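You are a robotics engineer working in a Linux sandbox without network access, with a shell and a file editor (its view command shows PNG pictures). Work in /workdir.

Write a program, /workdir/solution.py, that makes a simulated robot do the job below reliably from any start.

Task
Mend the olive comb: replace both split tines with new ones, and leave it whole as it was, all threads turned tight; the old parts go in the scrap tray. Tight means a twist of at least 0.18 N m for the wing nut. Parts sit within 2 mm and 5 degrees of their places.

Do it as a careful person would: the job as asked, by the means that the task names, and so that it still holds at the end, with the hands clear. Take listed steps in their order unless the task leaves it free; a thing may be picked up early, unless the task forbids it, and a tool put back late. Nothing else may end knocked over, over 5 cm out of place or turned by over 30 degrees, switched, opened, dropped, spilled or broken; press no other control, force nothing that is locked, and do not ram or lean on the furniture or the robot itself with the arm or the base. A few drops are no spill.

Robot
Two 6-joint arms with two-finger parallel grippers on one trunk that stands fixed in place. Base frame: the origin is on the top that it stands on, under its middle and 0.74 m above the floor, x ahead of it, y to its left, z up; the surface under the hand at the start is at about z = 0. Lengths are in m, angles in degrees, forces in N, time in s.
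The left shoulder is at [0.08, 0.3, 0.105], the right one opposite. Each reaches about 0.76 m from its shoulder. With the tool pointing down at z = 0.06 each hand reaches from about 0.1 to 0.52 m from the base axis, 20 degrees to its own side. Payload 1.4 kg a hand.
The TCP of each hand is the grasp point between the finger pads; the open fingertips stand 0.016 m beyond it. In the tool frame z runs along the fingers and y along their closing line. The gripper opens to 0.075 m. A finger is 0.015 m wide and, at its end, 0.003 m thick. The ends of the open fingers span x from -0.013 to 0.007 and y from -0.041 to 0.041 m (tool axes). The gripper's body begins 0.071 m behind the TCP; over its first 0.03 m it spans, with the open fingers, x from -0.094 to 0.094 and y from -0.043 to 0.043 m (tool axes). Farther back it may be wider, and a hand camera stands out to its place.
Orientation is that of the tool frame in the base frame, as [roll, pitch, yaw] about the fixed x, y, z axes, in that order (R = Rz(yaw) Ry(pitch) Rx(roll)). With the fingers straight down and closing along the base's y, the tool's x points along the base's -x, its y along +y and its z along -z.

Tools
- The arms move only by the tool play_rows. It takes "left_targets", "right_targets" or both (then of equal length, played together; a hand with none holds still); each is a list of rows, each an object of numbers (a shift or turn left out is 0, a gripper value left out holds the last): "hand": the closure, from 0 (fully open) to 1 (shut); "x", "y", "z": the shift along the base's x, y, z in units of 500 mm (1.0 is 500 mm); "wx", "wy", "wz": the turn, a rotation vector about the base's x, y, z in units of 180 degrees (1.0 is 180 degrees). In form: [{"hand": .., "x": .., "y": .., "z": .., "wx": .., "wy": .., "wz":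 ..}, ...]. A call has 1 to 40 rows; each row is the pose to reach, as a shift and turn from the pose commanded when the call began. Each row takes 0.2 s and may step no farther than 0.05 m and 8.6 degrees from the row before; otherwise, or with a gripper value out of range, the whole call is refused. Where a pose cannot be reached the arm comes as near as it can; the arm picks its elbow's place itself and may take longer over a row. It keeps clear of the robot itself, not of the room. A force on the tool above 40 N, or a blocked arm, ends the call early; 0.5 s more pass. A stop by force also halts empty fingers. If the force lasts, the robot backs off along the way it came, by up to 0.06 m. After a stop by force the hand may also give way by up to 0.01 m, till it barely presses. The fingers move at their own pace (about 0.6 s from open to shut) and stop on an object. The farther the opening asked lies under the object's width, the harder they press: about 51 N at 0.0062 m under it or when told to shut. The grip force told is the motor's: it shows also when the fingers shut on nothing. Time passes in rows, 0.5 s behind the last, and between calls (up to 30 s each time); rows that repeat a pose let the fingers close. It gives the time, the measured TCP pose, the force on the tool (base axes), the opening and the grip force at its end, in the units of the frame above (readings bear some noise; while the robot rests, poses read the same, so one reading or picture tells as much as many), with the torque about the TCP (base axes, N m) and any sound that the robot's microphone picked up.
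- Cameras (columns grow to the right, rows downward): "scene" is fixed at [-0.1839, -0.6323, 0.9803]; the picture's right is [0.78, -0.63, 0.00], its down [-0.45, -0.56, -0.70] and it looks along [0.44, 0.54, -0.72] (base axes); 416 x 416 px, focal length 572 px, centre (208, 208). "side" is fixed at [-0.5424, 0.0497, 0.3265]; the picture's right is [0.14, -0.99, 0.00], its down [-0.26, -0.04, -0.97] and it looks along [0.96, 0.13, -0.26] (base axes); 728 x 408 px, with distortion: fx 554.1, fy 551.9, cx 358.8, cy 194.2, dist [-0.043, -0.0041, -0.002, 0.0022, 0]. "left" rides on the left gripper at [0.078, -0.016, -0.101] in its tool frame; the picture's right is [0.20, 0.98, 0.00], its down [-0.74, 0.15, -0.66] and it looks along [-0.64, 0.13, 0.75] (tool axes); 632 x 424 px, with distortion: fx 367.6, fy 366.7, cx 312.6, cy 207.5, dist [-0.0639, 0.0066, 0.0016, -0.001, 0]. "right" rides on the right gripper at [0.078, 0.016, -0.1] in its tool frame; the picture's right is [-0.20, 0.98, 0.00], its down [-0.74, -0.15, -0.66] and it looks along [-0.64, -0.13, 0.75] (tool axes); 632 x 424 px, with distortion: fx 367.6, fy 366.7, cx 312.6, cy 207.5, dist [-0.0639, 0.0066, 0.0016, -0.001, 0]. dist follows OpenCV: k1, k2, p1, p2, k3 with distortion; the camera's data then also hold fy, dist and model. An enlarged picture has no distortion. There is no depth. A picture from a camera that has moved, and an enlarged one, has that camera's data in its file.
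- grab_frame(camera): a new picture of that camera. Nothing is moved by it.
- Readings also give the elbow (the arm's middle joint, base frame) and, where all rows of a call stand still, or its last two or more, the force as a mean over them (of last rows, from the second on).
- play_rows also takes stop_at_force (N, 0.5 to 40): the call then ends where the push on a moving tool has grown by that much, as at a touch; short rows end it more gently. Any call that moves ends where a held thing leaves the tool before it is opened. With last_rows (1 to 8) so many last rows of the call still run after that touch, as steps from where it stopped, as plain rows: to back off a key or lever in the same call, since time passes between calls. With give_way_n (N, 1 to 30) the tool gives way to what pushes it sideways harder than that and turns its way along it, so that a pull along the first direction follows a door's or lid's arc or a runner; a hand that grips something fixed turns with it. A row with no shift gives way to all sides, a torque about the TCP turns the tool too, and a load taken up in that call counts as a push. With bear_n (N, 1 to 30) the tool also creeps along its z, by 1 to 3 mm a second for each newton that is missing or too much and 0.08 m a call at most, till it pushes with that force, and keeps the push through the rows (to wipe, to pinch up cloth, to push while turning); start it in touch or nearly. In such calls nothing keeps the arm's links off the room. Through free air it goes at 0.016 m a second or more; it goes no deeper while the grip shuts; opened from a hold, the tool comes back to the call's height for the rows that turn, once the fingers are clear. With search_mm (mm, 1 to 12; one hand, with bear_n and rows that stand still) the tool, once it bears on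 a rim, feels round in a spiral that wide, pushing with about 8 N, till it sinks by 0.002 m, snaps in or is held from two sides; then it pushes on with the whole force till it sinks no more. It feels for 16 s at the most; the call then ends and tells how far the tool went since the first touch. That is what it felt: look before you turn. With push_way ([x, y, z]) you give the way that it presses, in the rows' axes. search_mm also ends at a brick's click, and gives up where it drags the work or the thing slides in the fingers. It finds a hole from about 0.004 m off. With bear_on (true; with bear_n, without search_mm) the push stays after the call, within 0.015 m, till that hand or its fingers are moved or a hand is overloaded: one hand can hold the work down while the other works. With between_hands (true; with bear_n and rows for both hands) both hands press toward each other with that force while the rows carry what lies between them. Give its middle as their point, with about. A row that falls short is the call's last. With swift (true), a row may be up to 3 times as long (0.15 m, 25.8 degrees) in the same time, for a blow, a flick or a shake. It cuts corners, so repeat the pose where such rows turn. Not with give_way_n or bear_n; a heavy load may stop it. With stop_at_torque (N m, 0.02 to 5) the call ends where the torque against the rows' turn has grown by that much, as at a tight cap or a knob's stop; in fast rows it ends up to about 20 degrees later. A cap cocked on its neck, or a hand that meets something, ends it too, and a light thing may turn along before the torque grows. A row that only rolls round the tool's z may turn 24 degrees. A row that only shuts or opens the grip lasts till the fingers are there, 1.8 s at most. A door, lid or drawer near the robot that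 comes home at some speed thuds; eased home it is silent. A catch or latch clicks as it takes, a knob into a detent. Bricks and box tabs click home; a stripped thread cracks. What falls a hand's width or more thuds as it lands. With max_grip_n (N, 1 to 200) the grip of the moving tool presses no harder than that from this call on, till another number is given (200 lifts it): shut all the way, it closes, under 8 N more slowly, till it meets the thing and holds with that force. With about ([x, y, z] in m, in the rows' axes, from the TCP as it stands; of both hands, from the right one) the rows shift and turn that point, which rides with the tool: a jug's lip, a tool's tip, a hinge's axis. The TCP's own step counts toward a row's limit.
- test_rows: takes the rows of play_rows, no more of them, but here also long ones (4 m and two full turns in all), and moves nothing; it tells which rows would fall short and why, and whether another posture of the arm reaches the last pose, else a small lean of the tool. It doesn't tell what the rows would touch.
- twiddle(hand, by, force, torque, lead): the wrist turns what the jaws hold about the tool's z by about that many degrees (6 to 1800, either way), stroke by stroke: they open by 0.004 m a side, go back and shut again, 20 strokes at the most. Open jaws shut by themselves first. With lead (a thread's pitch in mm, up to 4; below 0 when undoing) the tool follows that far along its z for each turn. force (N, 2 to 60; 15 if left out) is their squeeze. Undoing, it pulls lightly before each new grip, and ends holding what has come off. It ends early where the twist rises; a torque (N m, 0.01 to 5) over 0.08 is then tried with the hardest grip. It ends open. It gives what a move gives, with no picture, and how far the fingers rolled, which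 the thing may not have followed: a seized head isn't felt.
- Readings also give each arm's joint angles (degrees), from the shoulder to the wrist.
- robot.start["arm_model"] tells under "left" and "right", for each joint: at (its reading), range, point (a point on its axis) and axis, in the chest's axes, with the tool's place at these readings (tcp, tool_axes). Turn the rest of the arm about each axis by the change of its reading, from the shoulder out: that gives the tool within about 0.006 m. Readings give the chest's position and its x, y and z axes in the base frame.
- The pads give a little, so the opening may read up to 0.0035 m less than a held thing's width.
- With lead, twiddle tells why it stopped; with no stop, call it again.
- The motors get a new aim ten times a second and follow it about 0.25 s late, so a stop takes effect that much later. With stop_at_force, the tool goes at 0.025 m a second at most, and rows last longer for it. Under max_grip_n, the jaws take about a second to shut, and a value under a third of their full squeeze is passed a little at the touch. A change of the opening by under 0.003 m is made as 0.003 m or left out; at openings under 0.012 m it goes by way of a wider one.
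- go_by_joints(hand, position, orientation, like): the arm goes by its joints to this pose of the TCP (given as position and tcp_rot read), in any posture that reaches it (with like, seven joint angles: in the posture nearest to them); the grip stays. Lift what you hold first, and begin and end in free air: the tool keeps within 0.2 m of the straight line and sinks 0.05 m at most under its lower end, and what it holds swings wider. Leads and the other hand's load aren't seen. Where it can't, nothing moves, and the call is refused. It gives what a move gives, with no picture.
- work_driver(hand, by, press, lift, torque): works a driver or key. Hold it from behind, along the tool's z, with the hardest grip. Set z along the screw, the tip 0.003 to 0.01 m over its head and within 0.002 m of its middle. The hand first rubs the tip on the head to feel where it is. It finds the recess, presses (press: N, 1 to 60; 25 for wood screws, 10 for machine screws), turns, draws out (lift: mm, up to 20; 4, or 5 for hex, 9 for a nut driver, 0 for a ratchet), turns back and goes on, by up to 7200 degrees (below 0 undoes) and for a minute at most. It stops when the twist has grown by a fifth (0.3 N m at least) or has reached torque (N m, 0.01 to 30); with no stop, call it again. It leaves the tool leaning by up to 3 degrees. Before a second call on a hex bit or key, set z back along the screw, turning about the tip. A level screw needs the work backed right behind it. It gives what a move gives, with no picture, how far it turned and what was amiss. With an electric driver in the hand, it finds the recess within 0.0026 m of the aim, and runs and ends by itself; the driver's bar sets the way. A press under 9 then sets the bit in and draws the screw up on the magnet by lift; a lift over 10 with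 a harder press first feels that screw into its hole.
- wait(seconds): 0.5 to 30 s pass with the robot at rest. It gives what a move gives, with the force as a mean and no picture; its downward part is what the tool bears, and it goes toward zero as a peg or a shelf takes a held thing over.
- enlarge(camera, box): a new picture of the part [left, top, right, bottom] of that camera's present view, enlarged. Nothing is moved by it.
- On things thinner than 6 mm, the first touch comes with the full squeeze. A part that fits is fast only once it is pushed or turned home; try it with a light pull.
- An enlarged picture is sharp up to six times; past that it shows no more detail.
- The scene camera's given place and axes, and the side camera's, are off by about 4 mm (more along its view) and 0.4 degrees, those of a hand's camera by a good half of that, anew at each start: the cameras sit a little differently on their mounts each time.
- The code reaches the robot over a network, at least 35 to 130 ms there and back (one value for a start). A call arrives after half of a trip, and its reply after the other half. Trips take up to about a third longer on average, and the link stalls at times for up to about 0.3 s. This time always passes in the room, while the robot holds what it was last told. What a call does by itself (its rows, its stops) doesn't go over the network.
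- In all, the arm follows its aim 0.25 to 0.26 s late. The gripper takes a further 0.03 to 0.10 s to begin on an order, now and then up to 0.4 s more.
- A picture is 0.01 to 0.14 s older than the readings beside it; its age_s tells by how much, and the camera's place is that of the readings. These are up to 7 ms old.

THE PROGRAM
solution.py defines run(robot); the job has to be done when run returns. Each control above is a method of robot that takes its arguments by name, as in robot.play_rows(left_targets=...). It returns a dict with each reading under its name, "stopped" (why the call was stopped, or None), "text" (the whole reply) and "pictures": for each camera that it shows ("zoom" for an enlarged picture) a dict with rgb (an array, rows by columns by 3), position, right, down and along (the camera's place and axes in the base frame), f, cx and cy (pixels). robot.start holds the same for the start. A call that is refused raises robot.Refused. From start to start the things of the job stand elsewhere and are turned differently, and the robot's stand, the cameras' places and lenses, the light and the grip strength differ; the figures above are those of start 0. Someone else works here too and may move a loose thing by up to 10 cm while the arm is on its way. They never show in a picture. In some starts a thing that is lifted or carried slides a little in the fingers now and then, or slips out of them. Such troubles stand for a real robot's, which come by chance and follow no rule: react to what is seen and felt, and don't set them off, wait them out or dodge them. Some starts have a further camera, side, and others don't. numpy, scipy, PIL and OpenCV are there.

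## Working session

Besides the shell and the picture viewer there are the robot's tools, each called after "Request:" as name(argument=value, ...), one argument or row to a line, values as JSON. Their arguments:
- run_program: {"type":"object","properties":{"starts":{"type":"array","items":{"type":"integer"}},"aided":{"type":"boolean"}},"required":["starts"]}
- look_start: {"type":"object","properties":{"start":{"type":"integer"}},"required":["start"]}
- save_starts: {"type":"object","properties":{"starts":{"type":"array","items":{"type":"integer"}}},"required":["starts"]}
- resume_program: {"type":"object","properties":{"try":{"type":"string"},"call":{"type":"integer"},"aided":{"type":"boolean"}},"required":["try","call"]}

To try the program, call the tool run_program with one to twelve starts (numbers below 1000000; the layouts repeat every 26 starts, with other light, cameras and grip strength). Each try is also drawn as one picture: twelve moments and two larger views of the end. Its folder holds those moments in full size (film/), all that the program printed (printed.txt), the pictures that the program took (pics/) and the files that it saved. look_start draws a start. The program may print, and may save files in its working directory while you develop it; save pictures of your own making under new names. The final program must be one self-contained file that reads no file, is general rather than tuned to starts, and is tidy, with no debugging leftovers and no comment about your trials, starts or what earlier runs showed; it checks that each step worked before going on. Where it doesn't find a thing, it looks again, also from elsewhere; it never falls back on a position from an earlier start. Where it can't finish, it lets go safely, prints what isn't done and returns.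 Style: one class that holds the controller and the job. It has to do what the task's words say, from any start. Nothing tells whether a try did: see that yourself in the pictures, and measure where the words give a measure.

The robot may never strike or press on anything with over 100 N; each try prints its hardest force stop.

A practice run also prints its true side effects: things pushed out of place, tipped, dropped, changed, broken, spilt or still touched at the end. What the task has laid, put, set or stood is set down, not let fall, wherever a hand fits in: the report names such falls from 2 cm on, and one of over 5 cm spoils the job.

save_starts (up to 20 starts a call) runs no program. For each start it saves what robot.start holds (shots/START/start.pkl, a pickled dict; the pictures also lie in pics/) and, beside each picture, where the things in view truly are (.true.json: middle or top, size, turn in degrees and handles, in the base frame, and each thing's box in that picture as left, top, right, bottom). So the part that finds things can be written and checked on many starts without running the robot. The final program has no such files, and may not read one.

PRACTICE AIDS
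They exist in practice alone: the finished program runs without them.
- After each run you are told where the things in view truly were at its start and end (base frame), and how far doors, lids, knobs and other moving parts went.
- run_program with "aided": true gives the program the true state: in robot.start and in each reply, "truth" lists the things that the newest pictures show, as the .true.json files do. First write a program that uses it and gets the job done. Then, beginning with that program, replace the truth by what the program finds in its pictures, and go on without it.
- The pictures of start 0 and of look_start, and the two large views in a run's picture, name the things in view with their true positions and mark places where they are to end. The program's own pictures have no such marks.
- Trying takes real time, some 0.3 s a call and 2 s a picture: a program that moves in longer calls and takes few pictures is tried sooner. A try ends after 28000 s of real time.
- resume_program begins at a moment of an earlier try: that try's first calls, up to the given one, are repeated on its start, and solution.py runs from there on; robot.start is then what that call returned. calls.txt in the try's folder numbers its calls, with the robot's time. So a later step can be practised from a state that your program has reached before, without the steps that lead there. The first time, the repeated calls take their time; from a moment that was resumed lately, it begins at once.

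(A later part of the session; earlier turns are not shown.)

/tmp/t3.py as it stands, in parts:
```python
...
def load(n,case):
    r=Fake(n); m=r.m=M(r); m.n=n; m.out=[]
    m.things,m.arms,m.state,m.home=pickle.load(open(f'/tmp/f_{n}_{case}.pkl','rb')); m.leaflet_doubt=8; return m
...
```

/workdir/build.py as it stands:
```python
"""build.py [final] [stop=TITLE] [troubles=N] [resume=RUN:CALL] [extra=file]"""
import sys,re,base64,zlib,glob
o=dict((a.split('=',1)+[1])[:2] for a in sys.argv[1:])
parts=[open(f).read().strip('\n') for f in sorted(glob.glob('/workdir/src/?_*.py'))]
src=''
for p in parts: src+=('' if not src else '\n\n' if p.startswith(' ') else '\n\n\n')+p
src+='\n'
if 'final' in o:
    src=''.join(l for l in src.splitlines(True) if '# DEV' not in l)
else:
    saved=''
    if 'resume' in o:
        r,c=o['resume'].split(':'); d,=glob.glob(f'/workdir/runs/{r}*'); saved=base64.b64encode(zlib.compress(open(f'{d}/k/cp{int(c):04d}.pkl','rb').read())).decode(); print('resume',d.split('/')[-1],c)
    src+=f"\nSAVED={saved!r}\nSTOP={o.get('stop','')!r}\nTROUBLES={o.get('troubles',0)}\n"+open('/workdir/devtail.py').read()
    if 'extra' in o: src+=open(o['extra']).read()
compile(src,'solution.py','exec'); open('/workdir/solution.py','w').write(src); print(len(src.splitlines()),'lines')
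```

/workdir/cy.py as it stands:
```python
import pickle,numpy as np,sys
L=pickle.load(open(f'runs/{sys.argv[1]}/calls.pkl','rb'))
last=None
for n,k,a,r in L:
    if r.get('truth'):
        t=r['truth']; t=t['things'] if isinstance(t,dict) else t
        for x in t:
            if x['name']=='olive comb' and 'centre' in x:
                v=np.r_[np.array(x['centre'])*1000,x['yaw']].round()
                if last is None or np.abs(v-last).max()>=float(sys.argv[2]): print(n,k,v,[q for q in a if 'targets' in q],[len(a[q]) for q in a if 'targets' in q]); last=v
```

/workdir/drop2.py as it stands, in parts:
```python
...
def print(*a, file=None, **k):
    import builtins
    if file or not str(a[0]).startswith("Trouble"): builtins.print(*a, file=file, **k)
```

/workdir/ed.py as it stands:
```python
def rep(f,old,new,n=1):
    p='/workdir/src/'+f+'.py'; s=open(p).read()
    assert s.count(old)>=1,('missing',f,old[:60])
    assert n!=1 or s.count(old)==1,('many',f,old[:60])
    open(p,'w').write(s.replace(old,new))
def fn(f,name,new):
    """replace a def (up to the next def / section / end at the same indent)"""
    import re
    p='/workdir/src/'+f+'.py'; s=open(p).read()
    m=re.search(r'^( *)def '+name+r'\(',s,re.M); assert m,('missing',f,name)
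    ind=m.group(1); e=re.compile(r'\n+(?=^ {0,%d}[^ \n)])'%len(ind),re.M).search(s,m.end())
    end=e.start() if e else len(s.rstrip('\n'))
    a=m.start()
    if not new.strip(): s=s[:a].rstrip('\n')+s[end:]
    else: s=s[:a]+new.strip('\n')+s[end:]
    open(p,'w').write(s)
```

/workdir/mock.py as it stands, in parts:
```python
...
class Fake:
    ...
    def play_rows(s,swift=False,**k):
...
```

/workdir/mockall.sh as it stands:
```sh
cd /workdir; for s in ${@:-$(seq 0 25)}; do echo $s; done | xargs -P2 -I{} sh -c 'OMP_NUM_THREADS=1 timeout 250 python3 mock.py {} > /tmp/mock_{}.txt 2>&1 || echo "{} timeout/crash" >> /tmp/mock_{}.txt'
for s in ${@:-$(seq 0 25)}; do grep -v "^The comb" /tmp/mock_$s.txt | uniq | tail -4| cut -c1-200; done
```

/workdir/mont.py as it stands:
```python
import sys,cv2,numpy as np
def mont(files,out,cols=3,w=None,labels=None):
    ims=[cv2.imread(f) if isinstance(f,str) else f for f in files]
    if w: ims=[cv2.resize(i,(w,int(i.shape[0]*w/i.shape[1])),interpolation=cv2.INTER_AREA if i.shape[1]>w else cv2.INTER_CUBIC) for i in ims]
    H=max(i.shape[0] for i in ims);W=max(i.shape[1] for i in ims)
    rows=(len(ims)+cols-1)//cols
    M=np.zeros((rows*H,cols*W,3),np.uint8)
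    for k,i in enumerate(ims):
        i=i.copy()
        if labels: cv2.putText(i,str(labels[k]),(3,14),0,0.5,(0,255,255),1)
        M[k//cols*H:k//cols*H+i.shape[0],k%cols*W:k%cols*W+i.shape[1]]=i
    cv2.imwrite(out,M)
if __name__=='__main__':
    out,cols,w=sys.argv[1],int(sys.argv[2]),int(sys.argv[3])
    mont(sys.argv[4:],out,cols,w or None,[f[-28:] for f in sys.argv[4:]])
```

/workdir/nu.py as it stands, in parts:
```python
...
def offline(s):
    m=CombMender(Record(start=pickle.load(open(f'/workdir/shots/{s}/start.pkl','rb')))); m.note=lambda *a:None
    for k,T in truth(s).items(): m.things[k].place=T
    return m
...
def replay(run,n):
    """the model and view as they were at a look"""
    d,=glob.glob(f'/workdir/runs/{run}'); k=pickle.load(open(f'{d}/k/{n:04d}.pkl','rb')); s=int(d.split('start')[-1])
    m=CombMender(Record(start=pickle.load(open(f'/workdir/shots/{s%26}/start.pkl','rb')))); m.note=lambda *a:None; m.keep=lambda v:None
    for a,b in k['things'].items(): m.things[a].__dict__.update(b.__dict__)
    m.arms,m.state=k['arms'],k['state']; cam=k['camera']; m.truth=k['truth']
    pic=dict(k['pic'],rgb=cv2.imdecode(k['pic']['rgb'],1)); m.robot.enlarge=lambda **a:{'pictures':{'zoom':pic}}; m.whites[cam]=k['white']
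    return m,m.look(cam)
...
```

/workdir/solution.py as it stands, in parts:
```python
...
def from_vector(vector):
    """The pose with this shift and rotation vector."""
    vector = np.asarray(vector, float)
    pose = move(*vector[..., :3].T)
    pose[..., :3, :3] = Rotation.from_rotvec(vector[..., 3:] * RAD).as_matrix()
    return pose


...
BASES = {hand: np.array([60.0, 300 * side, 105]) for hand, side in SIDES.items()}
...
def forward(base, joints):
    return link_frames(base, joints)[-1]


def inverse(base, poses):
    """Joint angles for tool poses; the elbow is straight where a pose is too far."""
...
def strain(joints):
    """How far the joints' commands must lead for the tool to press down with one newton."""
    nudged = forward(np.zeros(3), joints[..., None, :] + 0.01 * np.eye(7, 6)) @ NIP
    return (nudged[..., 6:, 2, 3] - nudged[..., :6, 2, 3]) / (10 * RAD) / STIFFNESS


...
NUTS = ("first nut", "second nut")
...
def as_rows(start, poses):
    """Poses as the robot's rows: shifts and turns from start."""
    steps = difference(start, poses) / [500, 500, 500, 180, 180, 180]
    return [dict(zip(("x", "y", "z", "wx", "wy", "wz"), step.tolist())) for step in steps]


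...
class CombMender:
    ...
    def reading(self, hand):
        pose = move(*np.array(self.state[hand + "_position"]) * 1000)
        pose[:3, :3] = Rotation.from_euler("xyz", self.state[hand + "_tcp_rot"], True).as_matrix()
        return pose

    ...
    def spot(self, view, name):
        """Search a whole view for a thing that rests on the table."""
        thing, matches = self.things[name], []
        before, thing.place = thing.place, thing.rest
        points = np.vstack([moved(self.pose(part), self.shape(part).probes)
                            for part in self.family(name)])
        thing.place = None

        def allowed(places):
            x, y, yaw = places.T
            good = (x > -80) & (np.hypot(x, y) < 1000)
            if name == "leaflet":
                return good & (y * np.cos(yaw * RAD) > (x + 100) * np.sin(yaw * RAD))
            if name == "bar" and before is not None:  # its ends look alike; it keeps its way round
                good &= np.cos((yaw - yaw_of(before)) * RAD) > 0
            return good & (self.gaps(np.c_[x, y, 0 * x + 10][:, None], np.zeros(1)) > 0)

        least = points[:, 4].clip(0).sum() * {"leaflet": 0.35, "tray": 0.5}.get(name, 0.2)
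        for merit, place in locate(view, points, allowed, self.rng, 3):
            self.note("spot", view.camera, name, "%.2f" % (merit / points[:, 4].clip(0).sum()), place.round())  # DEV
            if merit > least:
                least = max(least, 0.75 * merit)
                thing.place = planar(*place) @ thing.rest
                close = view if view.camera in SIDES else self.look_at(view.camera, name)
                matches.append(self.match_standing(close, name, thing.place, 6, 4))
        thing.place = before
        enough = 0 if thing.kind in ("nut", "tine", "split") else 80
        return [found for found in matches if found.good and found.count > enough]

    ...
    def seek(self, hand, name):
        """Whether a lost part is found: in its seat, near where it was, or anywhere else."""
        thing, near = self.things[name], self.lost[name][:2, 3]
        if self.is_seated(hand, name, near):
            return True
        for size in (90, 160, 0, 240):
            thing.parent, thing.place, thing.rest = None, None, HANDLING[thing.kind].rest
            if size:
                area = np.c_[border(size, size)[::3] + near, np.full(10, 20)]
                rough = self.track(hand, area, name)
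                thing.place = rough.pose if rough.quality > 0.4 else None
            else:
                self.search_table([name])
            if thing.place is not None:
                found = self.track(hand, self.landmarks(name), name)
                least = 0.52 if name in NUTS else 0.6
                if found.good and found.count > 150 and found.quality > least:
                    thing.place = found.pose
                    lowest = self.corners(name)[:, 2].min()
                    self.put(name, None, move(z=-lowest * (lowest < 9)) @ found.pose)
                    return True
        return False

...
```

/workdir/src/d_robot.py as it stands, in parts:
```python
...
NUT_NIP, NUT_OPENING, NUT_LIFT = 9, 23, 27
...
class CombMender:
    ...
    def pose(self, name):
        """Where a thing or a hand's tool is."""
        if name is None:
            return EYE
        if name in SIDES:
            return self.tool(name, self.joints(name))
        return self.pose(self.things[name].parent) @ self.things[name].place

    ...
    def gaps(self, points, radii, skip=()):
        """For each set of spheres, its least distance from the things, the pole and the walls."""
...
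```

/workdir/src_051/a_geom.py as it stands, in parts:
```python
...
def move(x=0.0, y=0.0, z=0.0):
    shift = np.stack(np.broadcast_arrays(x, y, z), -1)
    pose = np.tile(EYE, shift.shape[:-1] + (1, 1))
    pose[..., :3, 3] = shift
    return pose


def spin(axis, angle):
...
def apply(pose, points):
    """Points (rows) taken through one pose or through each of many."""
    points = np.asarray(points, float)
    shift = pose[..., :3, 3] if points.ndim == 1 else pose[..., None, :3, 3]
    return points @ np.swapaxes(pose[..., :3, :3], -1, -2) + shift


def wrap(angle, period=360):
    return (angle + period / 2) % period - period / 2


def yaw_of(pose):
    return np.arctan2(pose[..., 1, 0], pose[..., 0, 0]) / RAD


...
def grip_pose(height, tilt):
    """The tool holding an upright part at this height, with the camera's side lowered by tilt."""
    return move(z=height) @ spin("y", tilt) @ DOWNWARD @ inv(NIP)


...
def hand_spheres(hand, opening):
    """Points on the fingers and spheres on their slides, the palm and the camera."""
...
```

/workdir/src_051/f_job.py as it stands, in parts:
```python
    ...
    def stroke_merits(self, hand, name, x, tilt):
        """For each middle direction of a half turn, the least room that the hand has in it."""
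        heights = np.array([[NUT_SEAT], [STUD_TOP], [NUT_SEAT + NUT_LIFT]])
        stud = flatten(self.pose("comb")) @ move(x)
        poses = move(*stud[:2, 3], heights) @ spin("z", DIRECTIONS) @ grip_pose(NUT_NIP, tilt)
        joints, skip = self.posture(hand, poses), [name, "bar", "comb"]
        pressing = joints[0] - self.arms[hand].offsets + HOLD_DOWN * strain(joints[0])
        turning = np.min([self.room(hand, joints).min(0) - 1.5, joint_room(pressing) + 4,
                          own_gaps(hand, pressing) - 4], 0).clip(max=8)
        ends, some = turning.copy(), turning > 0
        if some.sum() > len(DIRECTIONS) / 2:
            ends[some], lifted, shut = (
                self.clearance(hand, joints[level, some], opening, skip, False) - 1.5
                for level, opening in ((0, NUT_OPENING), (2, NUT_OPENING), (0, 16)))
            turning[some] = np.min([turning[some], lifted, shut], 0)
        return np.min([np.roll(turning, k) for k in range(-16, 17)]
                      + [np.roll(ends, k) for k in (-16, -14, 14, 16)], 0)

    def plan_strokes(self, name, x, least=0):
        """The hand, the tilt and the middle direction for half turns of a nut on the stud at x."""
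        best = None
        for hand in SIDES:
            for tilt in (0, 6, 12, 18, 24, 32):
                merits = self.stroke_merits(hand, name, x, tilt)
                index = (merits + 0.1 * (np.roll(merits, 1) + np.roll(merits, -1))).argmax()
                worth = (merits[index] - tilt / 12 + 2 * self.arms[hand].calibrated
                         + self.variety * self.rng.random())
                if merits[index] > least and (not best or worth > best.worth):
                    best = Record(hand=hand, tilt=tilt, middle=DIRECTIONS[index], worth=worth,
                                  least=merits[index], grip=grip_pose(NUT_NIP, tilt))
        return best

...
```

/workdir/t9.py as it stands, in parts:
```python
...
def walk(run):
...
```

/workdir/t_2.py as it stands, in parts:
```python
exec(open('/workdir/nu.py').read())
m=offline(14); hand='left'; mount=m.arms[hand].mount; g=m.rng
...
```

```bash
cd /workdir && awk '$1>=400 && $1<=477' runs/053_start664/log.txt | grep -v " match \|closed on" | awk '!(/spot/ && $1==p){print} /spot/{p=$1}' | cut -c1-110; python3 - <<'EOF'
import pickle,numpy as np
L=pickle.load(open('runs/053_start664/calls.pkl','rb'))
for n,k,a,r in L:
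    if n in (427,428,429,449,450,451,452,465,466,467) and 'left_position' in r:
        t=r.get('truth') or []; t=t['things'] if isinstance(t,dict) else t
        print(n,np.round(np.array(r['left_position'])*1000,1),r['left_tcp_rot'],r['left_ft_force'],r['left_gripper_width'],r['time_s'],[(np.round(np.array(x['centre'])*1000).tolist(),round(x['yaw'])) for x in t if x['name']=='wing nut' and 'centre' in x and x['centre'][2]>.03])
EOF
for d in runs/053_* runs/035_* runs/034_*; do python3 cy.py ${d#runs/} 12 | grep "\[2[0-9]\]\|\[3[0-9]\]" | sed "s/^/${d#runs/} /"; done
```

```text
408 597 hover [ 1.   1.1 -0.8]
410 600 hover [-0.2  0.8  0.1]
411 602 sinks [-0.5  0.3 -3.6  0.1  0.1  0. ] [1.1, -0.6, 5.6]
414 607 pull first nut 48.9 -> 48.6
416 612 strokes first nut left 12 144.0 least 1.5
417 612 height 48.86 seen 48.84
421 622 height 48.23 seen 48.17
425 631 height 47.58 seen 47.54
430 642 height 46.94 seen 47.06
434 652 height 46.35 seen 46.53
442 665 height 45.77 seen 45.96
446 675 height 45.20 seen 45.32
454 688 spot left comb 0.22 [320.  50. -68.]
454 688 height 44.61 seen 45.00
456 692 height 44.73 seen 44.69
460 701 height 44.07 seen 44.52
464 710 height 43.57 seen 43.58
468 720 height 42.93 seen 43.25
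472 729 height 42.38 seen 42.25
474 730 height 42.34 seen 42.10
477 736 ===== tighten the second nut cpu 92
477 736 strokes second nut left 6 126.0 least 3.5
477 736 pick second nut left cost 2.0 rank 0
427 [264.8 134.7  68.8] [-179.4, 11.7, -132.9] [1.9, -0.9, 1.4] 0.023 634.5 [([266.0, 141.0, 59.0], -132)]
428 [265.1 134.7  68.7] [-179.3, 11.7, -132.9] [-0.3, 0.5, 1.4] 0.0158 635.5 [([266.0, 141.0, 59.0], -132)]
429 [266.4 133.8  96.1] [-179.2, 11.8, -133.8] [-1.1, 1.3, -1.6] 0.023 641.9 [([269.0, 142.0, 58.0], 47)]
449 [270.8 142.3  65.3] [-179.4, 11.6, -133.0] [1.2, -1.1, 0.1] 0.023 679.4 [([272.0, 148.0, 56.0], -132)]
450 [270.6 142.1  65.7] [-179.3, 11.7, -133.0] [1.7, -1.1, 1.4] 0.023 680.2 [([272.0, 148.0, 56.0], -132)]
451 [270.7 141.5  65.9] [-179.1, 11.7, -133.0] [1.6, -1.1, 0.1] 0.0158 681.3 [([271.0, 148.0, 56.0], -132)]
452 [271.6 141.5  94.3] [-179.0, 11.6, -133.9] [-3.1, 1.6, -1.1] 0.023 687.7 [([282.0, 150.0, 56.0], 53)]
465 [289.9 144.9  65.7] [-179.1, 11.9, -127.8] [1.6, -0.4, 1.0] 0.023 712.1 [([290.0, 152.0, 54.0], 53)]
466 [289.4 145.3  65.2] [-179.2, 11.9, -127.7] [-0.6, 0.3, 1.7] 0.0158 713.1 [([290.0, 152.0, 54.0], 53)]
467 [290.1 145.6  92. ] [-178.9, 12.2, -133.9] [0.2, -0.5, 0.1] 0.023 719.6 [([299.0, 154.0, 54.0], -126)]
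053_start664 429 play_rows [427. 101.  26. -15.] ['left_targets'] [28]
053_start664 452 play_rows [336.  -4.  26. -71.] ['left_targets'] [29]
053_start664 767 play_rows [443. 106.  26. -11.] ['left_targets'] [29]
034_start96 69 play_rows [325. 320.  26. -54.] ['left_targets'] [29]
```

```bash
cd /workdir && cat > cy2.py <<'EOF'
import pickle,numpy as np,sys,glob
for d in sorted(glob.glob(f'runs/{sys.argv[1]}')):
    L=pickle.load(open(f'{d}/calls.pkl','rb')); last=None; out=[]
    for n,k,a,r in L:
        if r.get('truth'):
            t=r['truth']; t=t['things'] if isinstance(t,dict) else t
            for x in t:
                if x['name']=='olive comb' and 'centre' in x:
                    rows=[a[q] for q in a if 'targets' in q]
                    if last is not None and rows and len(rows[0])>=14 and rows[0][0].get('hand')==1 and k=='play_rows': out.append(round((x['yaw']-last+180)%360-180))
                    last=x['yaw']
    print(d[-3:],*out)
EOF
python3 cy2.py '053_*'; echo; for r in 038 039 041 042 045 046 047 052; do for d in runs/${r}_*; do [ -f $d/log.txt ] && awk -v d=${d#runs/} '$1>60 && /spot (left|right) comb/ && $1!=p {printf "%s:%s ", d,$1; p=$1}' $d/log.txt; done; done; echo; grep -h -A30 "put the comb back" runs/0{38,39,41,42,46,47,52}_*/log.txt | grep "slide comb" | sed 's/.*by//; s/\].*/]/' | tr '\n' ' '
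```

```text
662 0 0 0 0 0 0 0 0 0 0 0 0 0 0 0 0 0 0 0 0 0 0 0 0 0 -1 0 0 0 0 0 0 0 0 0 0 0 0 0 0 0 0 0 0 0 0 0 0
663 0 0 0 0 0 0 0 0 0 0 1 0 0 0 0 0 0 0 0 0 0 0 0 0 0 0 0 0 0 0 -1 0 0 0 0 0 0 0 0 0 0 0 0 0 0 0 0 0
664 0 0 0 0 0 0 0 0 0 0 0 0 0 0 0 0 0 0 0 0 0 0 0 0 0 0 0 0 -1 -10 -1 0 0 -54 0 -3 -3 -4 0 0 0 0 0 0 0 0 0 0 0
665 0 0 0 0 0 0 0 0 0 0 0 0 0 0 0 0 0 0 0 0 1 0 0 0 0 0 0 0 0 0 0 0 0 0 0 0 0 0 0 0 0 0 0 0 0 0 0 0
666 0 1 0 0 0 0 0 0 0 0 0 0 0 0 0 0 0 0 0 0 0 0 0 0 0 0 -1 0 0 0 0 0 0 0 0 0 0 0 0 0 0 0 0 0 0 -1 0 0
667 0 0 0 0 0 0 0 0 0 0 0 0 0 0 0 0 0 0 0 0 0 0 0 0 0 0 0 0 0 0 0 0 0 0 0 0 0 0 0 0 0 0 0 0 0 0 0 0
668 0 0 0 1 1 1 0 0 1 0 0 1 0 0 0 0 0 0 0 0 0 0 0 0 0 0 -1 -1 0 0 -1 0 -1 -1 0 0 -1 0 0 0 0 0 0 0 0 0 0 0
669 0 0 0 0 0 0 0 0 0 0 0 0 0 0 0 0 0 0 0 0 0 0 0 0 0 0 0 0 -1 0 0 0 0 0 0 0 0 0 0 0 0 0 0 0 0 0 0 0

038_start208:697 038_start208:702 038_start208:705 038_start208:708 038_start208:769 038_start208:780 038_start211:515 038_start222:226 038_start222:588 038_start222:594 038_start222:597 038_start222:600 038_start222:603 038_start231:165 039_start209:170 039_start210:139 039_start212:202 039_start223:110 039_start223:596 039_start223:601 039_start227:123 039_start228:224 039_start248:246 041_start313:188 041_start314:117 041_start316:201 041_start320:574 041_start320:580 042_start326:210 042_start327:104 042_start328:103 042_start331:113 042_start332:213 047_start626:111 047_start638:225 047_start647:137 052_start651:200 052_start652:109 052_start654:241 052_start655:138 
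 [ 70. -18.  -5.]  [27. 20.  0.]  [ 30. -12.   1.]  [ 46. -12.  14.]  [25. -1.  5.]  [ 67.  10. -22.]  [39. 17. -5.]  [-30.  13.  -5.]  [ 54. -21.   8.]  [66. 17. -5.]  [11. 31.  1.] 
```

```bash
cd /workdir && python3 - <<'EOF'
import pickle
L=pickle.load(open('runs/053_start664/calls.pkl','rb'))
rows=[a for n,k,a,r in L if n==452][0]['left_targets']
open('solution.py','w').write('''import numpy as np,cv2
from scipy.spatial.transform import Rotation as R
ROWS=%r
def run(robot):
    P=np.array([[0,0,0]]+[[r[k] for k in "xyz"] for r in ROWS]); W=R.from_rotvec(np.pi*np.array([[0,0,0]]+[[r["w"+k] for k in "xyz"] for r in ROWS]))
    for i in range(0,14,2):
        rows=[dict(zip(("x","y","z","wx","wy","wz"),np.r_[P[j]-P[i],(W[j]*W[i].inv()).as_rotvec()/np.pi].tolist())) for j in (i+1,i+2)]
        r=robot.play_rows(left_targets=rows,swift=True); t=r["truth"]; t=t["things"] if isinstance(t,dict) else t
        print(r["left_tcp_rot"],r["left_ft_force"],r["left_ft_torque"][2],[(round(x["centre"][2]*1000,1),round(x["yaw"])) for x in t if x["name"] in ("olive comb","keeper bar") and "centre" in x])
'''%rows)
EOF
```

```text
(no output)
```

Request:
resume_program(
  try="053_start664",
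  call=451,
  aided=true,
)

```text
start 664: the program ran to its end; ended at 689 s after 7 calls; force stops 0; side effects: comb nut is still touched; picture: runs/055_start664/film.png
truly, at the start (base frame, m): olive comb middle [0.448, 0.104, 0.026], turned -9.0 degrees; tine middle [0.332, 0.122, 0.058], turned -9.0 degrees; tine middle [0.235, -0.025, 0.054], turned 0.0 degrees; tine middle [0.379, 0.115, 0.058], turned -9.0 degrees; tine middle [0.403, 0.111, 0.058], turned -9.0 degrees; tine middle [0.285, -0.025, 0.054], turned 0.0 degrees; tine middle [0.45, 0.104, 0.058], turned -9.0 degrees; keeper bar middle [0.391, 0.113, 0.036], turned -9.0 degrees; wing nut middle [0.287, 0.129, 0.053], turned -9.0 degrees; wing nut middle [0.495, 0.097, 0.053], turned -9.0 degrees; split tine middle [0.355, 0.119, 0.058], turned -9.0 degrees; split tine middle [0.426, 0.108, 0.058], turned -9.0 degrees; scrap tray top [0.746, -0.133, 0.004], turned 30.0 degrees; leaflet middle [0.569, 0.288, 0.133], turned -5.0 degrees; scrap tray middle [0.746, -0.133, 0.014], turned 30.0 degrees
truly, at the end (base frame, m): olive comb middle [0.341, -0.002, 0.026], turned -65.0 degrees; tine middle [0.291, 0.105, 0.058], turned -50.0 degrees; tine middle [0.331, 0.018, 0.058], turned -34.0 degrees; tine middle [0.311, 0.061, 0.058], turned -54.0 degrees; tine middle [0.321, 0.04, 0.058], turned -63.0 degrees; tine middle [0.301, 0.083, 0.058], turned -79.0 degrees; tine middle [0.342, -0.004, 0.058], turned -63.0 degrees; keeper bar middle [0.316, 0.05, 0.036], turned -65.0 degrees; wing nut middle [0.273, 0.146, 0.056], turned 47.0 degrees; wing nut middle [0.174, 0.108, 0.011], turned -98.0 degrees; split tine middle [0.705, -0.088, 0.01], turned 131.0 degrees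; split tine middle [0.742, -0.172, 0.01], turned -144.0 degrees; scrap tray top [0.746, -0.133, 0.004], turned 30.0 degrees; leaflet middle [0.569, 0.288, 0.133], turned -5.0 degrees
[-179.2, 12.0, -153.5] [3.5, -2.1, 3.9] 0.04 [(26.0, -17), (36.0, -17)]
[-178.9, 12.6, 179.4] [3.4, -2.5, 3.8] 0.2 [(26.0, -27), (37.0, -27)]
[-178.9, 13.3, 151.6] [3.0, -2.8, 0.6] 0.19 [(26.0, -54), (37.0, -54)]
[-179.9, 14.0, 122.9] [3.5, -3.5, 2.3] 0.11 [(26.0, -65), (36.0, -65)]
[179.3, 13.9, 94.5] [-1.0, 0.5, 1.3] 0.07 [(26.0, -65), (36.0, -65)]
[178.8, 13.2, 66.8] [-2.5, 1.9, 2.2] 0.06 [(26.0, -65), (36.0, -65)]
[178.3, 12.8, 45.9] [-0.7, 0.1, 1.9] 0.04 [(26.0, -65), (36.0, -65)]
```

```bash
cd /workdir && cat > t_3.py <<'EOF'
exec(open('/workdir/nu.py').read())
import re
L=pickle.load(open('runs/053_start664/calls.pkl','rb'))
rows=[a for n,k,a,r in L if n==452][0]['left_targets']; st=[r for n,k,a,r in L if n==451][0]
m=offline(14); m.state=st; A=m.reading('left')
V=np.array([[r[k] for k in ("x","y","z","wx","wy","wz")] for r in rows])*[500,500,500,180,180,180]
P=from_vector(V); P[:,:3,:3]=P[:,:3,:3]@A[:3,:3]; P[:,:3,3]+=A[:3,3]
J=inverse(BASES['left'],P); print(J[:14:2].round(1)) if len(sys.argv)>2 else 0
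new=as_rows(A,forward(BASES['left'],J+float(sys.argv[1])*strain(J)))
s=open('solution.py').read(); open('solution.py','w').write(re.sub(r'ROWS=.*','ROWS=%r'%new,s,count=1))
EOF
python3 t_3.py 5 v
```

```text
[[-34.9  -0.6 119.1  59.   11.3 -74.6]
 [-35.6  -2.2 120.1  53.7   8.7 -46.7]
 [-36.2  -2.7 120.8  50.2   4.  -19.6]
 [-36.9  -2.9 121.1  49.2  -1.7   6.9]
 [-37.5  -2.3 120.2  51.3  -7.2  33.6]
 [-38.   -0.9 119.4  55.4 -11.4  61. ]
 [-38.1  -0.  118.4  61.  -13.2  89.2]]
```

Request:
resume_program(
  try="053_start664",
  call=451,
  aided=true,
)

```text
start 664: the program ran to its end; ended at 688 s after 7 calls; force stops 0; side effects: comb nut is still touched; picture: runs/056_start664/film.png
truly, at the start (base frame, m): olive comb middle [0.448, 0.104, 0.026], turned -9.0 degrees; tine middle [0.332, 0.122, 0.058], turned -9.0 degrees; tine middle [0.235, -0.025, 0.054], turned 0.0 degrees; tine middle [0.379, 0.115, 0.058], turned -9.0 degrees; tine middle [0.403, 0.111, 0.058], turned -9.0 degrees; tine middle [0.285, -0.025, 0.054], turned 0.0 degrees; tine middle [0.45, 0.104, 0.058], turned -9.0 degrees; keeper bar middle [0.391, 0.113, 0.036], turned -9.0 degrees; wing nut middle [0.287, 0.129, 0.053], turned -9.0 degrees; wing nut middle [0.495, 0.097, 0.053], turned -9.0 degrees; split tine middle [0.355, 0.119, 0.058], turned -9.0 degrees; split tine middle [0.426, 0.108, 0.058], turned -9.0 degrees; scrap tray top [0.746, -0.133, 0.004], turned 30.0 degrees; leaflet middle [0.569, 0.288, 0.133], turned -5.0 degrees; scrap tray middle [0.746, -0.133, 0.014], turned 30.0 degrees
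truly, at the end (base frame, m): olive comb middle [0.336, -0.001, 0.026], turned -67.0 degrees; tine middle [0.29, 0.108, 0.058], turned -55.0 degrees; tine middle [0.327, 0.019, 0.058], turned -36.0 degrees; tine middle [0.308, 0.064, 0.058], turned -55.0 degrees; tine middle [0.318, 0.041, 0.058], turned -65.0 degrees; tine middle [0.299, 0.086, 0.058], turned -81.0 degrees; tine middle [0.336, -0.003, 0.058], turned -65.0 degrees; keeper bar middle [0.313, 0.052, 0.036], turned -68.0 degrees; wing nut middle [0.273, 0.15, 0.056], turned 51.0 degrees; wing nut middle [0.174, 0.108, 0.011], turned -98.0 degrees; split tine middle [0.705, -0.088, 0.01], turned 131.0 degrees; split tine middle [0.742, -0.172, 0.01], turned -144.0 degrees; scrap tray top [0.746, -0.133, 0.004], turned 30.0 degrees; leaflet middle [0.569, 0.288, 0.133], turned -5.0 degrees
[-178.9, 11.9, -153.6] [0.1, -0.2, 5.7] 0.04 [(26.0, -17), (36.0, -16)]
[-178.5, 12.5, 179.6] [-0.5, -2.3, 7.3] 0.25 [(26.0, -26), (37.0, -26)]
[-178.7, 13.0, 152.0] [1.7, -1.0, 5.3] 0.25 [(26.0, -53), (37.0, -53)]
[-179.7, 13.6, 123.5] [0.6, -0.4, 7.2] 0.07 [(26.0, -67), (36.0, -67)]
[179.4, 13.3, 95.0] [0.2, 2.7, 6.8] 0.06 [(26.0, -67), (36.0, -67)]
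[179.0, 12.8, 67.0] [-3.4, 2.5, 6.2] 0.11 [(26.0, -67), (36.0, -68)]
[178.8, 12.3, 46.0] [-0.5, 1.0, 6.4] 0.09 [(26.0, -67), (36.0, -68)]
```

```bash
cd /workdir && cat > t_4.py <<'EOF'
exec(open('/workdir/nu.py').read())
m,v=replay('053_start664',446); n='first nut'; hand='left'; print(m.arms[hand].offsets)
C=m.pose('comb'); print(yaw_of(C), m.things[n].place[:3,3]); H=hand_spheres(hand,16)
for tilt in (10,12,14,18):
    out=[]
    for rel in range(-40,50,10):
        T=C@move(*m.things[n].place[:3,3])@spin('z',rel)@grip_pose(NUT_NIP,tilt)
        if abs(wrap(yaw_of(T)-yaw_of(C)-180))>90: T=C@move(*m.things[n].place[:3,3])@spin('z',rel+180)@grip_pose(NUT_NIP,tilt)
        P=apply(T,H[:,:3]); g=np.array([m.gaps(P[None,i:i+1],H[i:i+1,3],[n,'bar','comb'])[0] for i in range(len(H))]) if rel in(20,30) else None
        out.append('%d:%.1f'%(wrap(yaw_of(T)-yaw_of(C)-180),m.gaps(P[None],H[:,3],[n,'bar','comb'])[0])+('' if g is None else str(H[g.argmin()].round())))
    print(tilt,*out)
EOF
python3 t_4.py; sed -n '/^def finger_solids/,/^def lowest_point/p' src/b_shapes.py; grep -n -B1 -A6 "^FINGER" src/*.py | cut -c1-150
```

```text
[-0.    0.28  0.49  1.62  0.39 -2.1 ]
-14.67596791679162 [-105.    -0.    45.2]
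10 -39:3.2 -29:1.0 -20:3.4 -10:5.3 0:10.3 9:5.3 19:3.4[-44. -17. -33.   0.] 29:1.0[-44. -24. -33.   0.] 39:3.2
12 -39:3.5 -29:3.0 -20:5.5 -10:7.4 0:11.7 9:7.4 19:5.5[-44. -17. -33.   0.] 29:3.0[-44. -24. -33.   0.] 39:3.5
14 -39:4.3 -29:4.6 -20:7.6 -10:9.5 0:13.3 9:9.5 19:7.6[-44. -17. -33.   0.] 29:4.6[-41. -22. -28.   0.] 39:4.3
18 -39:6.6 -29:8.3 -20:11.5 -10:13.6 0:16.8 9:13.6 19:11.5[-41. -16. -28.   0.] 29:8.3[-41. -22. -28.   0.] 39:6.6
def finger_solids(opening):
    solids = []
    for side in (-1, 1):
        pad = side * opening / 2
        cuts = [rectangle(back, front, pad + side * inner, pad + side * outer, z)
                for z, back, front, inner, outer in FINGER_SECTIONS]
        solids += [loft(a, b, FINGER) for a, b in zip(cuts, cuts[1:])]
    return solids


def hand_cover(opening):
    """Solids a little larger than what a hand's camera sees of its own gripper."""
    solids = [loft(*(rectangle(-100, 14, -65, 65, z) for z in (-100, -60)), HIDDEN)]
    for side in (-1, 1):
        inner, pad = side * (opening / 2 - 1), side * opening / 2
        solids.append(loft(rectangle(-8, 8, inner, pad + 4.5 * side, 17),
                           rectangle(-85, 9, inner, pad + 26 * side, -62), HIDDEN))
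    return solids


def border(half_x, half_y):
    along = np.linspace(-0.9, 0.9, 7)
    sides = [np.c_[along * half_x, np.full(7, half_y)], np.c_[np.full(7, half_x), along * half_y]]
    return np.vstack(sides + [-side for side in sides])


def probes(inside, outside, material, weight, pose):
    """Rows of a point, a material and how much it counts for or against a thing to see it there."""
    return np.vstack([np.c_[apply(pose, np.c_[points, np.zeros(len(points))]),
                            np.full((len(points), 2), (material, share * weight / len(points)))]
                      for points, share in ((inside, 1), (outside, -1))])


def patch(half_x, half_y, around, material, weight, pose):
    inside = np.stack(grid(np.linspace(-0.9, 0.9, 7), np.linspace(-0.8, 0.8, 4)), -1)
    return probes(inside * [half_x, half_y], border(half_x + around, half_y + around),
                  material, weight, pose)


def box_spheres(boxes):
    """Spheres that fill rounded boxes."""
    spheres = []
    for box in boxes:
        axes = [np.linspace(mid - half, mid + half, int(np.ceil(half / 5)) + 1)
                for mid, half in zip(box[:3], box[3:6])]
        spheres.append(np.stack(grid(*axes, [box[6]]), -1))
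    return np.vstack(spheres)


def make_shapes():
    """For each kind of thing: solids to see it by, boxes to keep clear of, probes to find it by.

    A box is a row of its middle, its half sizes and a radius that swells and rounds it.
    """
    along = move(z=13.3) @ spin("y", 90)
    body = [cuboid(122, 24, 0, 26, WOOD), *holes(4.3, 26, TINE_PLACES),
            *lathe([(12.3, 122), (12.3, 135)], BRASS, along),
            *lathe([(10.5, 135), (10.5, 147), (12, 175), (12, 230), (8, 238)], WOOD, along)]
    for x in STUD_PLACES:
        body += lathe([(4, 26), (4, 50), (3.3, STUD_TOP)], STEEL, move(x))
    bar = [cuboid(119.9, 16.9, 0.1, 11.7, GREEN), *holes(6.8, 11.7, TINE_PLACES),
           *holes(4.6, 11.7, STUD_PLACES)]
    tine = [(3, 0), (4, 2), (4, PEG), (8.5, PEG), (8.5, 18), (6, 18), (6, 46.6), (2.83, 89.4),
            (1.55, TINE_LENGTH)]
    tine_boxes = [(0, 0, 27, 0, 0, 21, 6), (0, 0, 16, 6.5, 6.5, 0, 2), (0, 0, 56, 0, 0, 10, 5.2),
                  (0, 0, 73, 0, 0, 8, 4), (0, 0, 85, 0, 0, 4, 3)]
    wing = np.array([(6, 0), (19.5, 13.2), (19.7, 17), (19, 21.2), (12.7, 21.9), (6, 9.9)])
    nut = lathe([(8.7, 0), (7.5, 12.1)], BRASS) + holes(4.25, 12.1, [0])
    nut += [loft(*(np.c_[side * wing[:, 0], np.full(6, y), wing[:, 1]] for y in (-2.4, 2.4)), BRASS)
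            for side in (-1, 1)]
    rim = [(0, side * 78, 14, 64, 1, 13, 1) for side in (-1, 1)]
    rim += [(side * 63, 0, 14, 1, 79, 13, 1) for side in (-1, 1)]
    board = loft(rectangle(-210, 210, -97, -94, 1), rectangle(-210, 210, 52, 55, 264), WHITE)
    steps = [(0, -86 + 0.567 * z, z, 200, 0, 0, 12) for z in range(8, 265, 12)]
    upright = move(z=52) @ spin("y", 90)
    table = {
        "body": (body, [(0, 0, 13, 122, 24, 13, 0), (174, 0, 13, 52, 0, 0, 12.5)]
                 + [(x, 0, 36, 0, 0, 11, 4) for x in STUD_PLACES],
                 np.vstack([patch(122, 24, 16, WOOD, 0.6, move(z=18)),
                            patch(50, 8, 16, WOOD, 1, move(187, 0, 15))])),
        "bar": (bar, [(0, 0, 6, 120, 17, 6, 0)], patch(120, 17, 12, GREEN, 2, move(z=11))),
        "tine": (lathe(tine, ORANGE), tine_boxes, patch(34, 2, 11, ORANGE, 0.4, upright)),
        "split": (lathe(tine, WHITE), tine_boxes, patch(34, 2, 11, WHITE, 0.2, upright)),
        "nut": (nut, [(0, 0, 6, 3, 3, 0.5, 5.5), (0, 0, 15, 17.5, 0, 4.5, 2.4)],
                patch(15, 3, 13, BRASS, 0.2, move(z=12))),
        "block": ([cuboid(50, 22, 0, 22, BROWN), *holes(4.3, 22, SPARE_PLACES)],
                  [(0, 0, 11, 50, 22, 11, 0)], patch(50, 22, 16, BROWN, 0.6, move(z=18))),
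        "tray": ([cuboid(64.5, 79.5, 27, 28, STEEL)], rim + [(0, 0, 2, 64, 79, 2, 0)],
                 probes(border(63, 78), np.vstack([border(30, 45), border(92, 107)]),
                        STEEL, 1, move(z=27))),
        "leaflet": ([board], steps + [(0, 30, 50, 210, 67, 50, 0), (0, 78, 130, 210, 19, 130, 0)],
                    patch(210, 151, 18, WHITE, 1, move(0, -22, 132) @ spin("x", 60.5))),
    }
    return {kind: Record(solids=solids, boxes=np.array(boxes, float), probes=points,
                         spheres=None if kind == "leaflet" else box_spheres(boxes))
            for kind, (solids, boxes, points) in table.items()}


SHAPES = make_shapes()
POLE = np.vstack([beads((0, 0, 5), (0, 0, 45), 64, 2), beads((0, 0, 90), (-380, 0, 900), 42, 22)])
FIXTURES = np.array([(0, 0, 20, 0, 0, 25, 60), (-20, 0, 140, 20, 0, 60, 32),
                     (-120, 0, 380, 70, 0, 180, 32),
                     (60, 300, 0, 40, 104, 4, 0), (60, -300, 0, 40, 104, 4, 0)], float)
LOAD_SPACE = np.array([(0, 0, 55, 125, 20, 55, 0)])  # holds all that the comb or the block carries
OWN_BOXES = [np.array([(8, 0, -50, 8, 0, 50, 46)]), np.array([(0, 0, 132, 0, 0, 132, 36)])]


def near_boxes(spheres, boxes):
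    """Which spheres come within FAR of the space that the boxes span."""
    extent = boxes[:, 3:6] + boxes[:, 6:]
    low, high = (boxes[:, :3] - extent).min(0), (boxes[:, :3] + extent).max(0)
    near = np.ones(len(spheres), bool)
    for axis in range(3):
        near &= (np.abs(spheres[:, axis] - (low + high)[axis] / 2) - spheres[:, 3]
                 < (high - low)[axis] / 2 + FAR)
    return near


def moved(pose, spheres):
    """Spheres taken through a pose; columns after the third are kept."""
    return np.c_[apply(pose, spheres[:, :3]), spheres[:, 3:]]


def lower_gaps(least, spheres, boxes):
    """Lower each set's least gap to that from the boxes; a sphere's fifth column names its set."""
    spheres = spheres[near_boxes(spheres, boxes)]
    beyond = [np.abs(spheres[:, k, None] - boxes[:, k]) - boxes[:, 3 + k] for k in range(3)]
    outside = np.sqrt(sum(np.maximum(part, 0) ** 2 for part in beyond))
    gaps = outside + np.minimum(np.maximum.reduce(beyond), 0) - boxes[:, 6]
    np.minimum.at(least, spheres[:, 4].astype(int), gaps.min(1) - spheres[:, 3])


def own_gaps(hand, joints):
    """For each posture, the hand's least distance from the base and the upper part of its arm."""
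    frames, least = link_frames(BASES[hand], joints), np.full(len(joints), float(FAR))
    body = hand_spheres(hand, 20)
    body = body[body[:, 3] > 2]
    for frame, boxes in zip(frames, OWN_BOXES):
        lower_gaps(least, numbered(apply(inv(frame) @ frames[-1], body[:, :3]), body[:, 3]), boxes)
    return least


def numbered(points, radii):
    """Sets of spheres as rows of middle, radius and the number of the set."""
    count, each = points.shape[:2]
    return np.c_[points.reshape(-1, 3), np.tile(radii, count), np.repeat(np.arange(count), each)]


src/a_geom.py-268-# Sections of a finger in the tool frame: z, back x, front x, inner and outer distance from the pad.
src/a_geom.py:269:FINGER_SECTIONS = np.array([
src/a_geom.py-270-    (-45.7, -53.2, 6.9, 2.8, 21.6), (-13.3, -30.3, 7.0, 0.9, 8.0), (-3.3, -21.1, 6.6, 0.25, 6.2),
src/a_geom.py-271-    (13.7, -5.6, 6.6, 0.0, 3.2), (15.3, -3.4, 6.7, 0.0, 2.6)])
src/a_geom.py-272-
src/a_geom.py-273-
src/a_geom.py-274-@lru_cache
src/a_geom.py-275-def hand_spheres(hand, opening):
```

```bash
cd /workdir
cat runs/0{46,47,52,53}_*/log.txt | awk '$3=="strokes"{printf "t%s:%d\n",$7,$NF}' | sort | uniq -c | awk '{printf "%s x%s  ",$2,$1}'; echo; grep -h strokes runs/053_start668/log.txt | cut -d' ' -f4,6- | uniq | tr '\n' ';'; echo
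cat > e_5.py <<'EOF'
from ed import *
rep('f_job','np.min([turning[some], lifted, shut], 0)','np.min([turning[some], lifted, shut - 2.5], 0)')
rep('f_job','for tilt in (0, 6, 12, 18, 24, 32):','for tilt in (0, 6, 11, 15, 19, 24, 32):')
EOF
python3 e_5.py; cat > mocksum.sh <<'EOF'
bash mockall.sh "$@" > /dev/null 2>&1; for s in ${@:-$(seq 0 25)}; do grep -v "^The comb" /tmp/mock_$s.txt | uniq | tail -4 | sed -E 's/ +/ /g; s/Pr?l?\[[^]]*\]//g; s/ [lr]\/[0-9]+//g; s/ \([0-9]+\) T[0-9]+@[0-9]+//g; s/\][lr]-?[0-9]+\/[0-9]+/]/g; s/ back[0-9]//g; s/ sim.* cpu/ c/' | awk '{delete s; o=""; for(i=1;i<=NF;i++) if(!($i ~ /:/ && s[$i]++)) o=o" "$i; print o}' | cut -c1-150; done
EOF
timeout 570 bash mocksum.sh
```

```text
t0:0 x2  t0:1 x6  t0:2 x8  t0:3 x4  t0:4 x5  t0:5 x3  t0:6 x1  t0:8 x3  t12:0 x5  t12:1 x1  t12:2 x1  t18:0 x3  t18:1 x7  t18:2 x36  t18:3 x48  t18:4 x11  t18:5 x1  t6:0 x2  t6:1 x11  t6:2 x16  t6:3 x21  t6:4 x22  t6:5 x17  t6:6 x7  t6:7 x3  
first left 0 -96.0 least 1.3;first left 0 -90.0 least 2.4;second left 0 144.0 least 3.3;first left 0 -90.0 least 1.6;first left 0 -90.0 least 1.4;first left 0 -96.0 least 0.1;second left 0 144.0 least 2.2;second left 6 144.0 least 2.7;first left 6 -102.0 least 1.7;second left 0 138.0 least 4.1;first left 0 -96.0 least 0.5;
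```

```bash
cd /workdir && sed -i 's/^bash mockall.sh "$@" > \/dev\/null 2>&1; //' mocksum.sh; sleep 100; pgrep -f mock.py | wc -l; ls -lt /tmp/mock_*.txt | head -3 | cut -c30-; bash mocksum.sh
```

```text
0
Jan  3 22:44 /tmp/mock_10.txt
Jan  3 22:44 /tmp/mock_9.txt
Jan  3 22:43 /tmp/mock_8.txt
 0 l6:5.0 l19:0.1 c 90
 1 slide[-65. -86. 29.] slide[-18. -30. -1.] r6:2.3 l6:3.2 slide[ 83. 116. -28.] c 213
 2 l19:0.1 r19:0.1 c 92
 3 l6:2.2 l19:0.1 c 114
 4 slide[-114. -53. 23.] r6:5.2 l6:5.8 slide[114. 53. -23.] c 124
 5 l0:6.6 slide[-29. -46. 30.] l19:0.2 slide[ 29. 46. -30.] c 157
 6 l19:0.2 r19:0.1 c 131
 7 slide[-56. -21. 16.] l0:2.1 l0:2.6 slide[ 56. 21. -16.] c 72
 8 slide[-38. 14. 1.] l6:1.7 l19:0.1 slide[ 38. -14. -1.] c 92
 9 l6:5.6 l19:0.1 c 115
 LIMIT run down the first nut -1.7 [-3.07 56.15 26.28 87.6 0.91 -5.94]
 LIMIT run down the first nut -1.1 [-3.07 55.9 26.91 87.6 0.91 -5.94]
 LIMIT run down the first nut -0.5 [-3.07 55.67 27.52 87.32 0.91 -5.94]
 10 slide[-14. -4. -2.] l6:1.6 CLIP-2:play CLIP-3:play l19:1.3 c 94
 11 slide[ -2. -24. 6.] slide[ -4. -12. 5.] r6:2.5 r18:3.2 slide[ 6. 36. -11.] c 62
 12 slide[-88. -22. 22.] l6:4.8 l18:3.4 slide[ 88. 22. -22.] c 50
 13 l18:3.4 l18:3.2 c 15
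 14 slide[-35. -1. 8.] l18:2.5 l6:2.9 slide[35. 1. -8.] c 42
 15 l18:2.3 r0:5.2 c 17
 16 l18:3.3 r0:3.3 c 17
 17 slide[ 18. -10. 11.] l6:6.4 l18:2.2 slide[-18. 10. -11.] c 52
 18 slide[ 35. 28. -10.] l18:3.4 l18:3.2 slide[-35. -28. 10.] c 53
 19 r6:2.4 l6:6.8 c 18
 20 l18:3.1 l6:6.1 c 18
 21 slide[22. 10. 5.] l18:3.0 l18:3.2 slide[-22. -10. -5.] c 33
 22 slide[ 12. -21. 5.] l6:6.4 l18:3.2 slide[-12. 21. -5.] c 43
 23 slide[ 6. 14. 3.] r18:3.4 l6:3.8 c 25
 24 l18:3.4 l18:3.2 c 13
 25 slide[15. -3. -1.] l6:6.8 l18:3.5 c 16
```

```bash
cd /workdir && cat > e_6.py <<'EOF'
from ed import *
rep('f_job','''            turning[some] = np.min([turning[some], lifted, shut - 2.5], 0)''','''            # A finger that caught on a tine would swing the comb round, so this room counts more.
            turning[some] = np.min([turning[some], lifted, shut, 3 * (shut - 2)], 0)''')
rep('f_job','for tilt in (0, 6, 11, 15, 19, 24, 32):','for tilt in (0, 6, 12, 18, 24, 32):')
EOF
python3 e_6.py; python3 build.py final; rm /tmp/mock_*.txt; nohup bash mockall.sh > /dev/null 2>&1 & sleep 560; cd /workdir; pgrep -f mock.py | wc -l; bash mocksum.sh
```

```text
2495 lines
0
 0 l6:5.0 l18:3.4 c 16
 1 l18:3.2 l18:3.4 r18:3.5 relay c 19
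 2 l18:3.4 r18:2.0 c 15
 3 l6:2.2 l18:3.2 c 14
 4 l18:3.2 l6:3.0 c 17
 5 slide[ -5. -23. 10.] l6:4.8 r18:2.3 slide[ 5. 23. -10.] c 49
 6 r18:3.2 r12:0.7 c 20
 7 slide[ 37. -15. 10.] l18:3.2 l18:3.4 slide[-37. 15. -10.] c 53
 8 slide[-40. 15. 10.] l6:2.3 l18:3.2 slide[ 40. -15. -10.] c 46
 9 l6:5.6 l18:2.7 c 12
 LIMIT take off the first nut -0.8 [-1.97 55.58 27.25 87.6 0.32 -0.37]
 LIMIT run down the first nut -0.5 [-2.52 55.47 27.47 87.56 -0.66 9.04]
 10 slide[-10. -5. 5.] l6:2.2 l18:2.2 c 18
 11 slide[ -2. -24. 6.] slide[ -4. -12. 5.] r6:2.5 r18:3.2 slide[ 6. 36. -11.] c 58
 12 slide[-88. -22. 22.] l6:4.8 l18:3.4 slide[ 88. 22. -22.] c 47
 13 l18:3.4 l18:3.2 c 14
 14 slide[-35. -1. 8.] l18:2.5 l6:2.9 slide[35. 1. -8.] c 38
 15 l18:2.3 r0:5.2 c 16
 16 l18:3.3 r0:3.3 c 17
 17 slide[ 18. -10. 11.] l6:6.4 l18:2.2 slide[-18. 10. -11.] c 49
 18 slide[ 35. 28. -10.] l18:3.4 l18:3.2 slide[-35. -28. 10.] c 49
 19 r6:2.4 l6:6.8 c 17
 20 l18:3.1 l6:6.1 c 18
 21 slide[22. 10. 5.] l18:3.0 l18:3.2 slide[-22. -10. -5.] c 33
 22 slide[ 12. -21. 5.] l6:6.4 l18:3.2 slide[-12. 21. -5.] c 39
 23 slide[ 6. 14. 3.] r18:3.4 l6:3.8 c 25
 24 l18:3.4 l18:3.2 c 13
 25 slide[15. -3. -1.] l6:6.8 l18:3.5 c 16
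```

```bash
cd /workdir && cat > e_7.py <<'EOF'
from ed import *
rep('e_sight','''            if size:
                area =''','''            least = 0.52 if name in NUTS else 0.6
            if size:
                area =''')
rep('e_sight','''                thing.place = rough.pose if rough.quality > 0.4 else None
''','''                thing.place = rough.pose if rough.quality > 0.4 else None
                if rough.quality > 0.7 and rough.count > 150:
                    least -= 0.04  # it shows plainly from afar; close by there may be glare
''')
rep('e_sight','''                least = 0.52 if name in NUTS else 0.6
                if found.good''','''                if found.good''')
EOF
python3 e_7.py; python3 build.py final; rm -rf src_057; cp -r src src_057; cp solution.py final_057.py
awk 'length>100' solution.py; grep -n -i "DEV\|note(\|\.keep\|open(\|pickle\|truth\|start [0-9]\|trial" solution.py; python3 - <<'EOF'
import ast,re
s=open('solution.py').read(); t=ast.parse(s)
names=[n.name for n in ast.walk(t) if isinstance(n,ast.FunctionDef)]
for n in t.body:
    if isinstance(n,ast.Assign): names+=[x.id for g in n.targets for x in ast.walk(g) if isinstance(x,ast.Name)]
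    if isinstance(n,(ast.Import,ast.ImportFrom)): names+=[a.asname or a.name for a in n.names]
print('unused',[n for n in names if len(re.findall(r'\b'+n+r'\b',s))<2], 'classes',[n.name for n in t.body if isinstance(n,ast.ClassDef)])
for f in ast.walk(t):
    if isinstance(f,ast.FunctionDef):
        st={x.id for x in ast.walk(f) if isinstance(x,ast.Name) and isinstance(x.ctx,ast.Store)}|{a.arg for a in f.args.args}; ld={x.id for x in ast.walk(f) if isinstance(x,ast.Name) and isinstance(x.ctx,ast.Load)}
        if st-ld-{'_','self'}: print(f.name,st-ld-{'_','self'})
EOF
```

```text
2497 lines
157:    """Covariance of a small motion with these deviations along and about a frame's axes."""
161:    deviation = np.r_[np.broadcast_to(shift, 3), np.broadcast_to(turn, 3)]
162:    return carry @ np.diag(deviation ** 2.0) @ carry.T
unused ['__init__'] classes ['CombMender']
```

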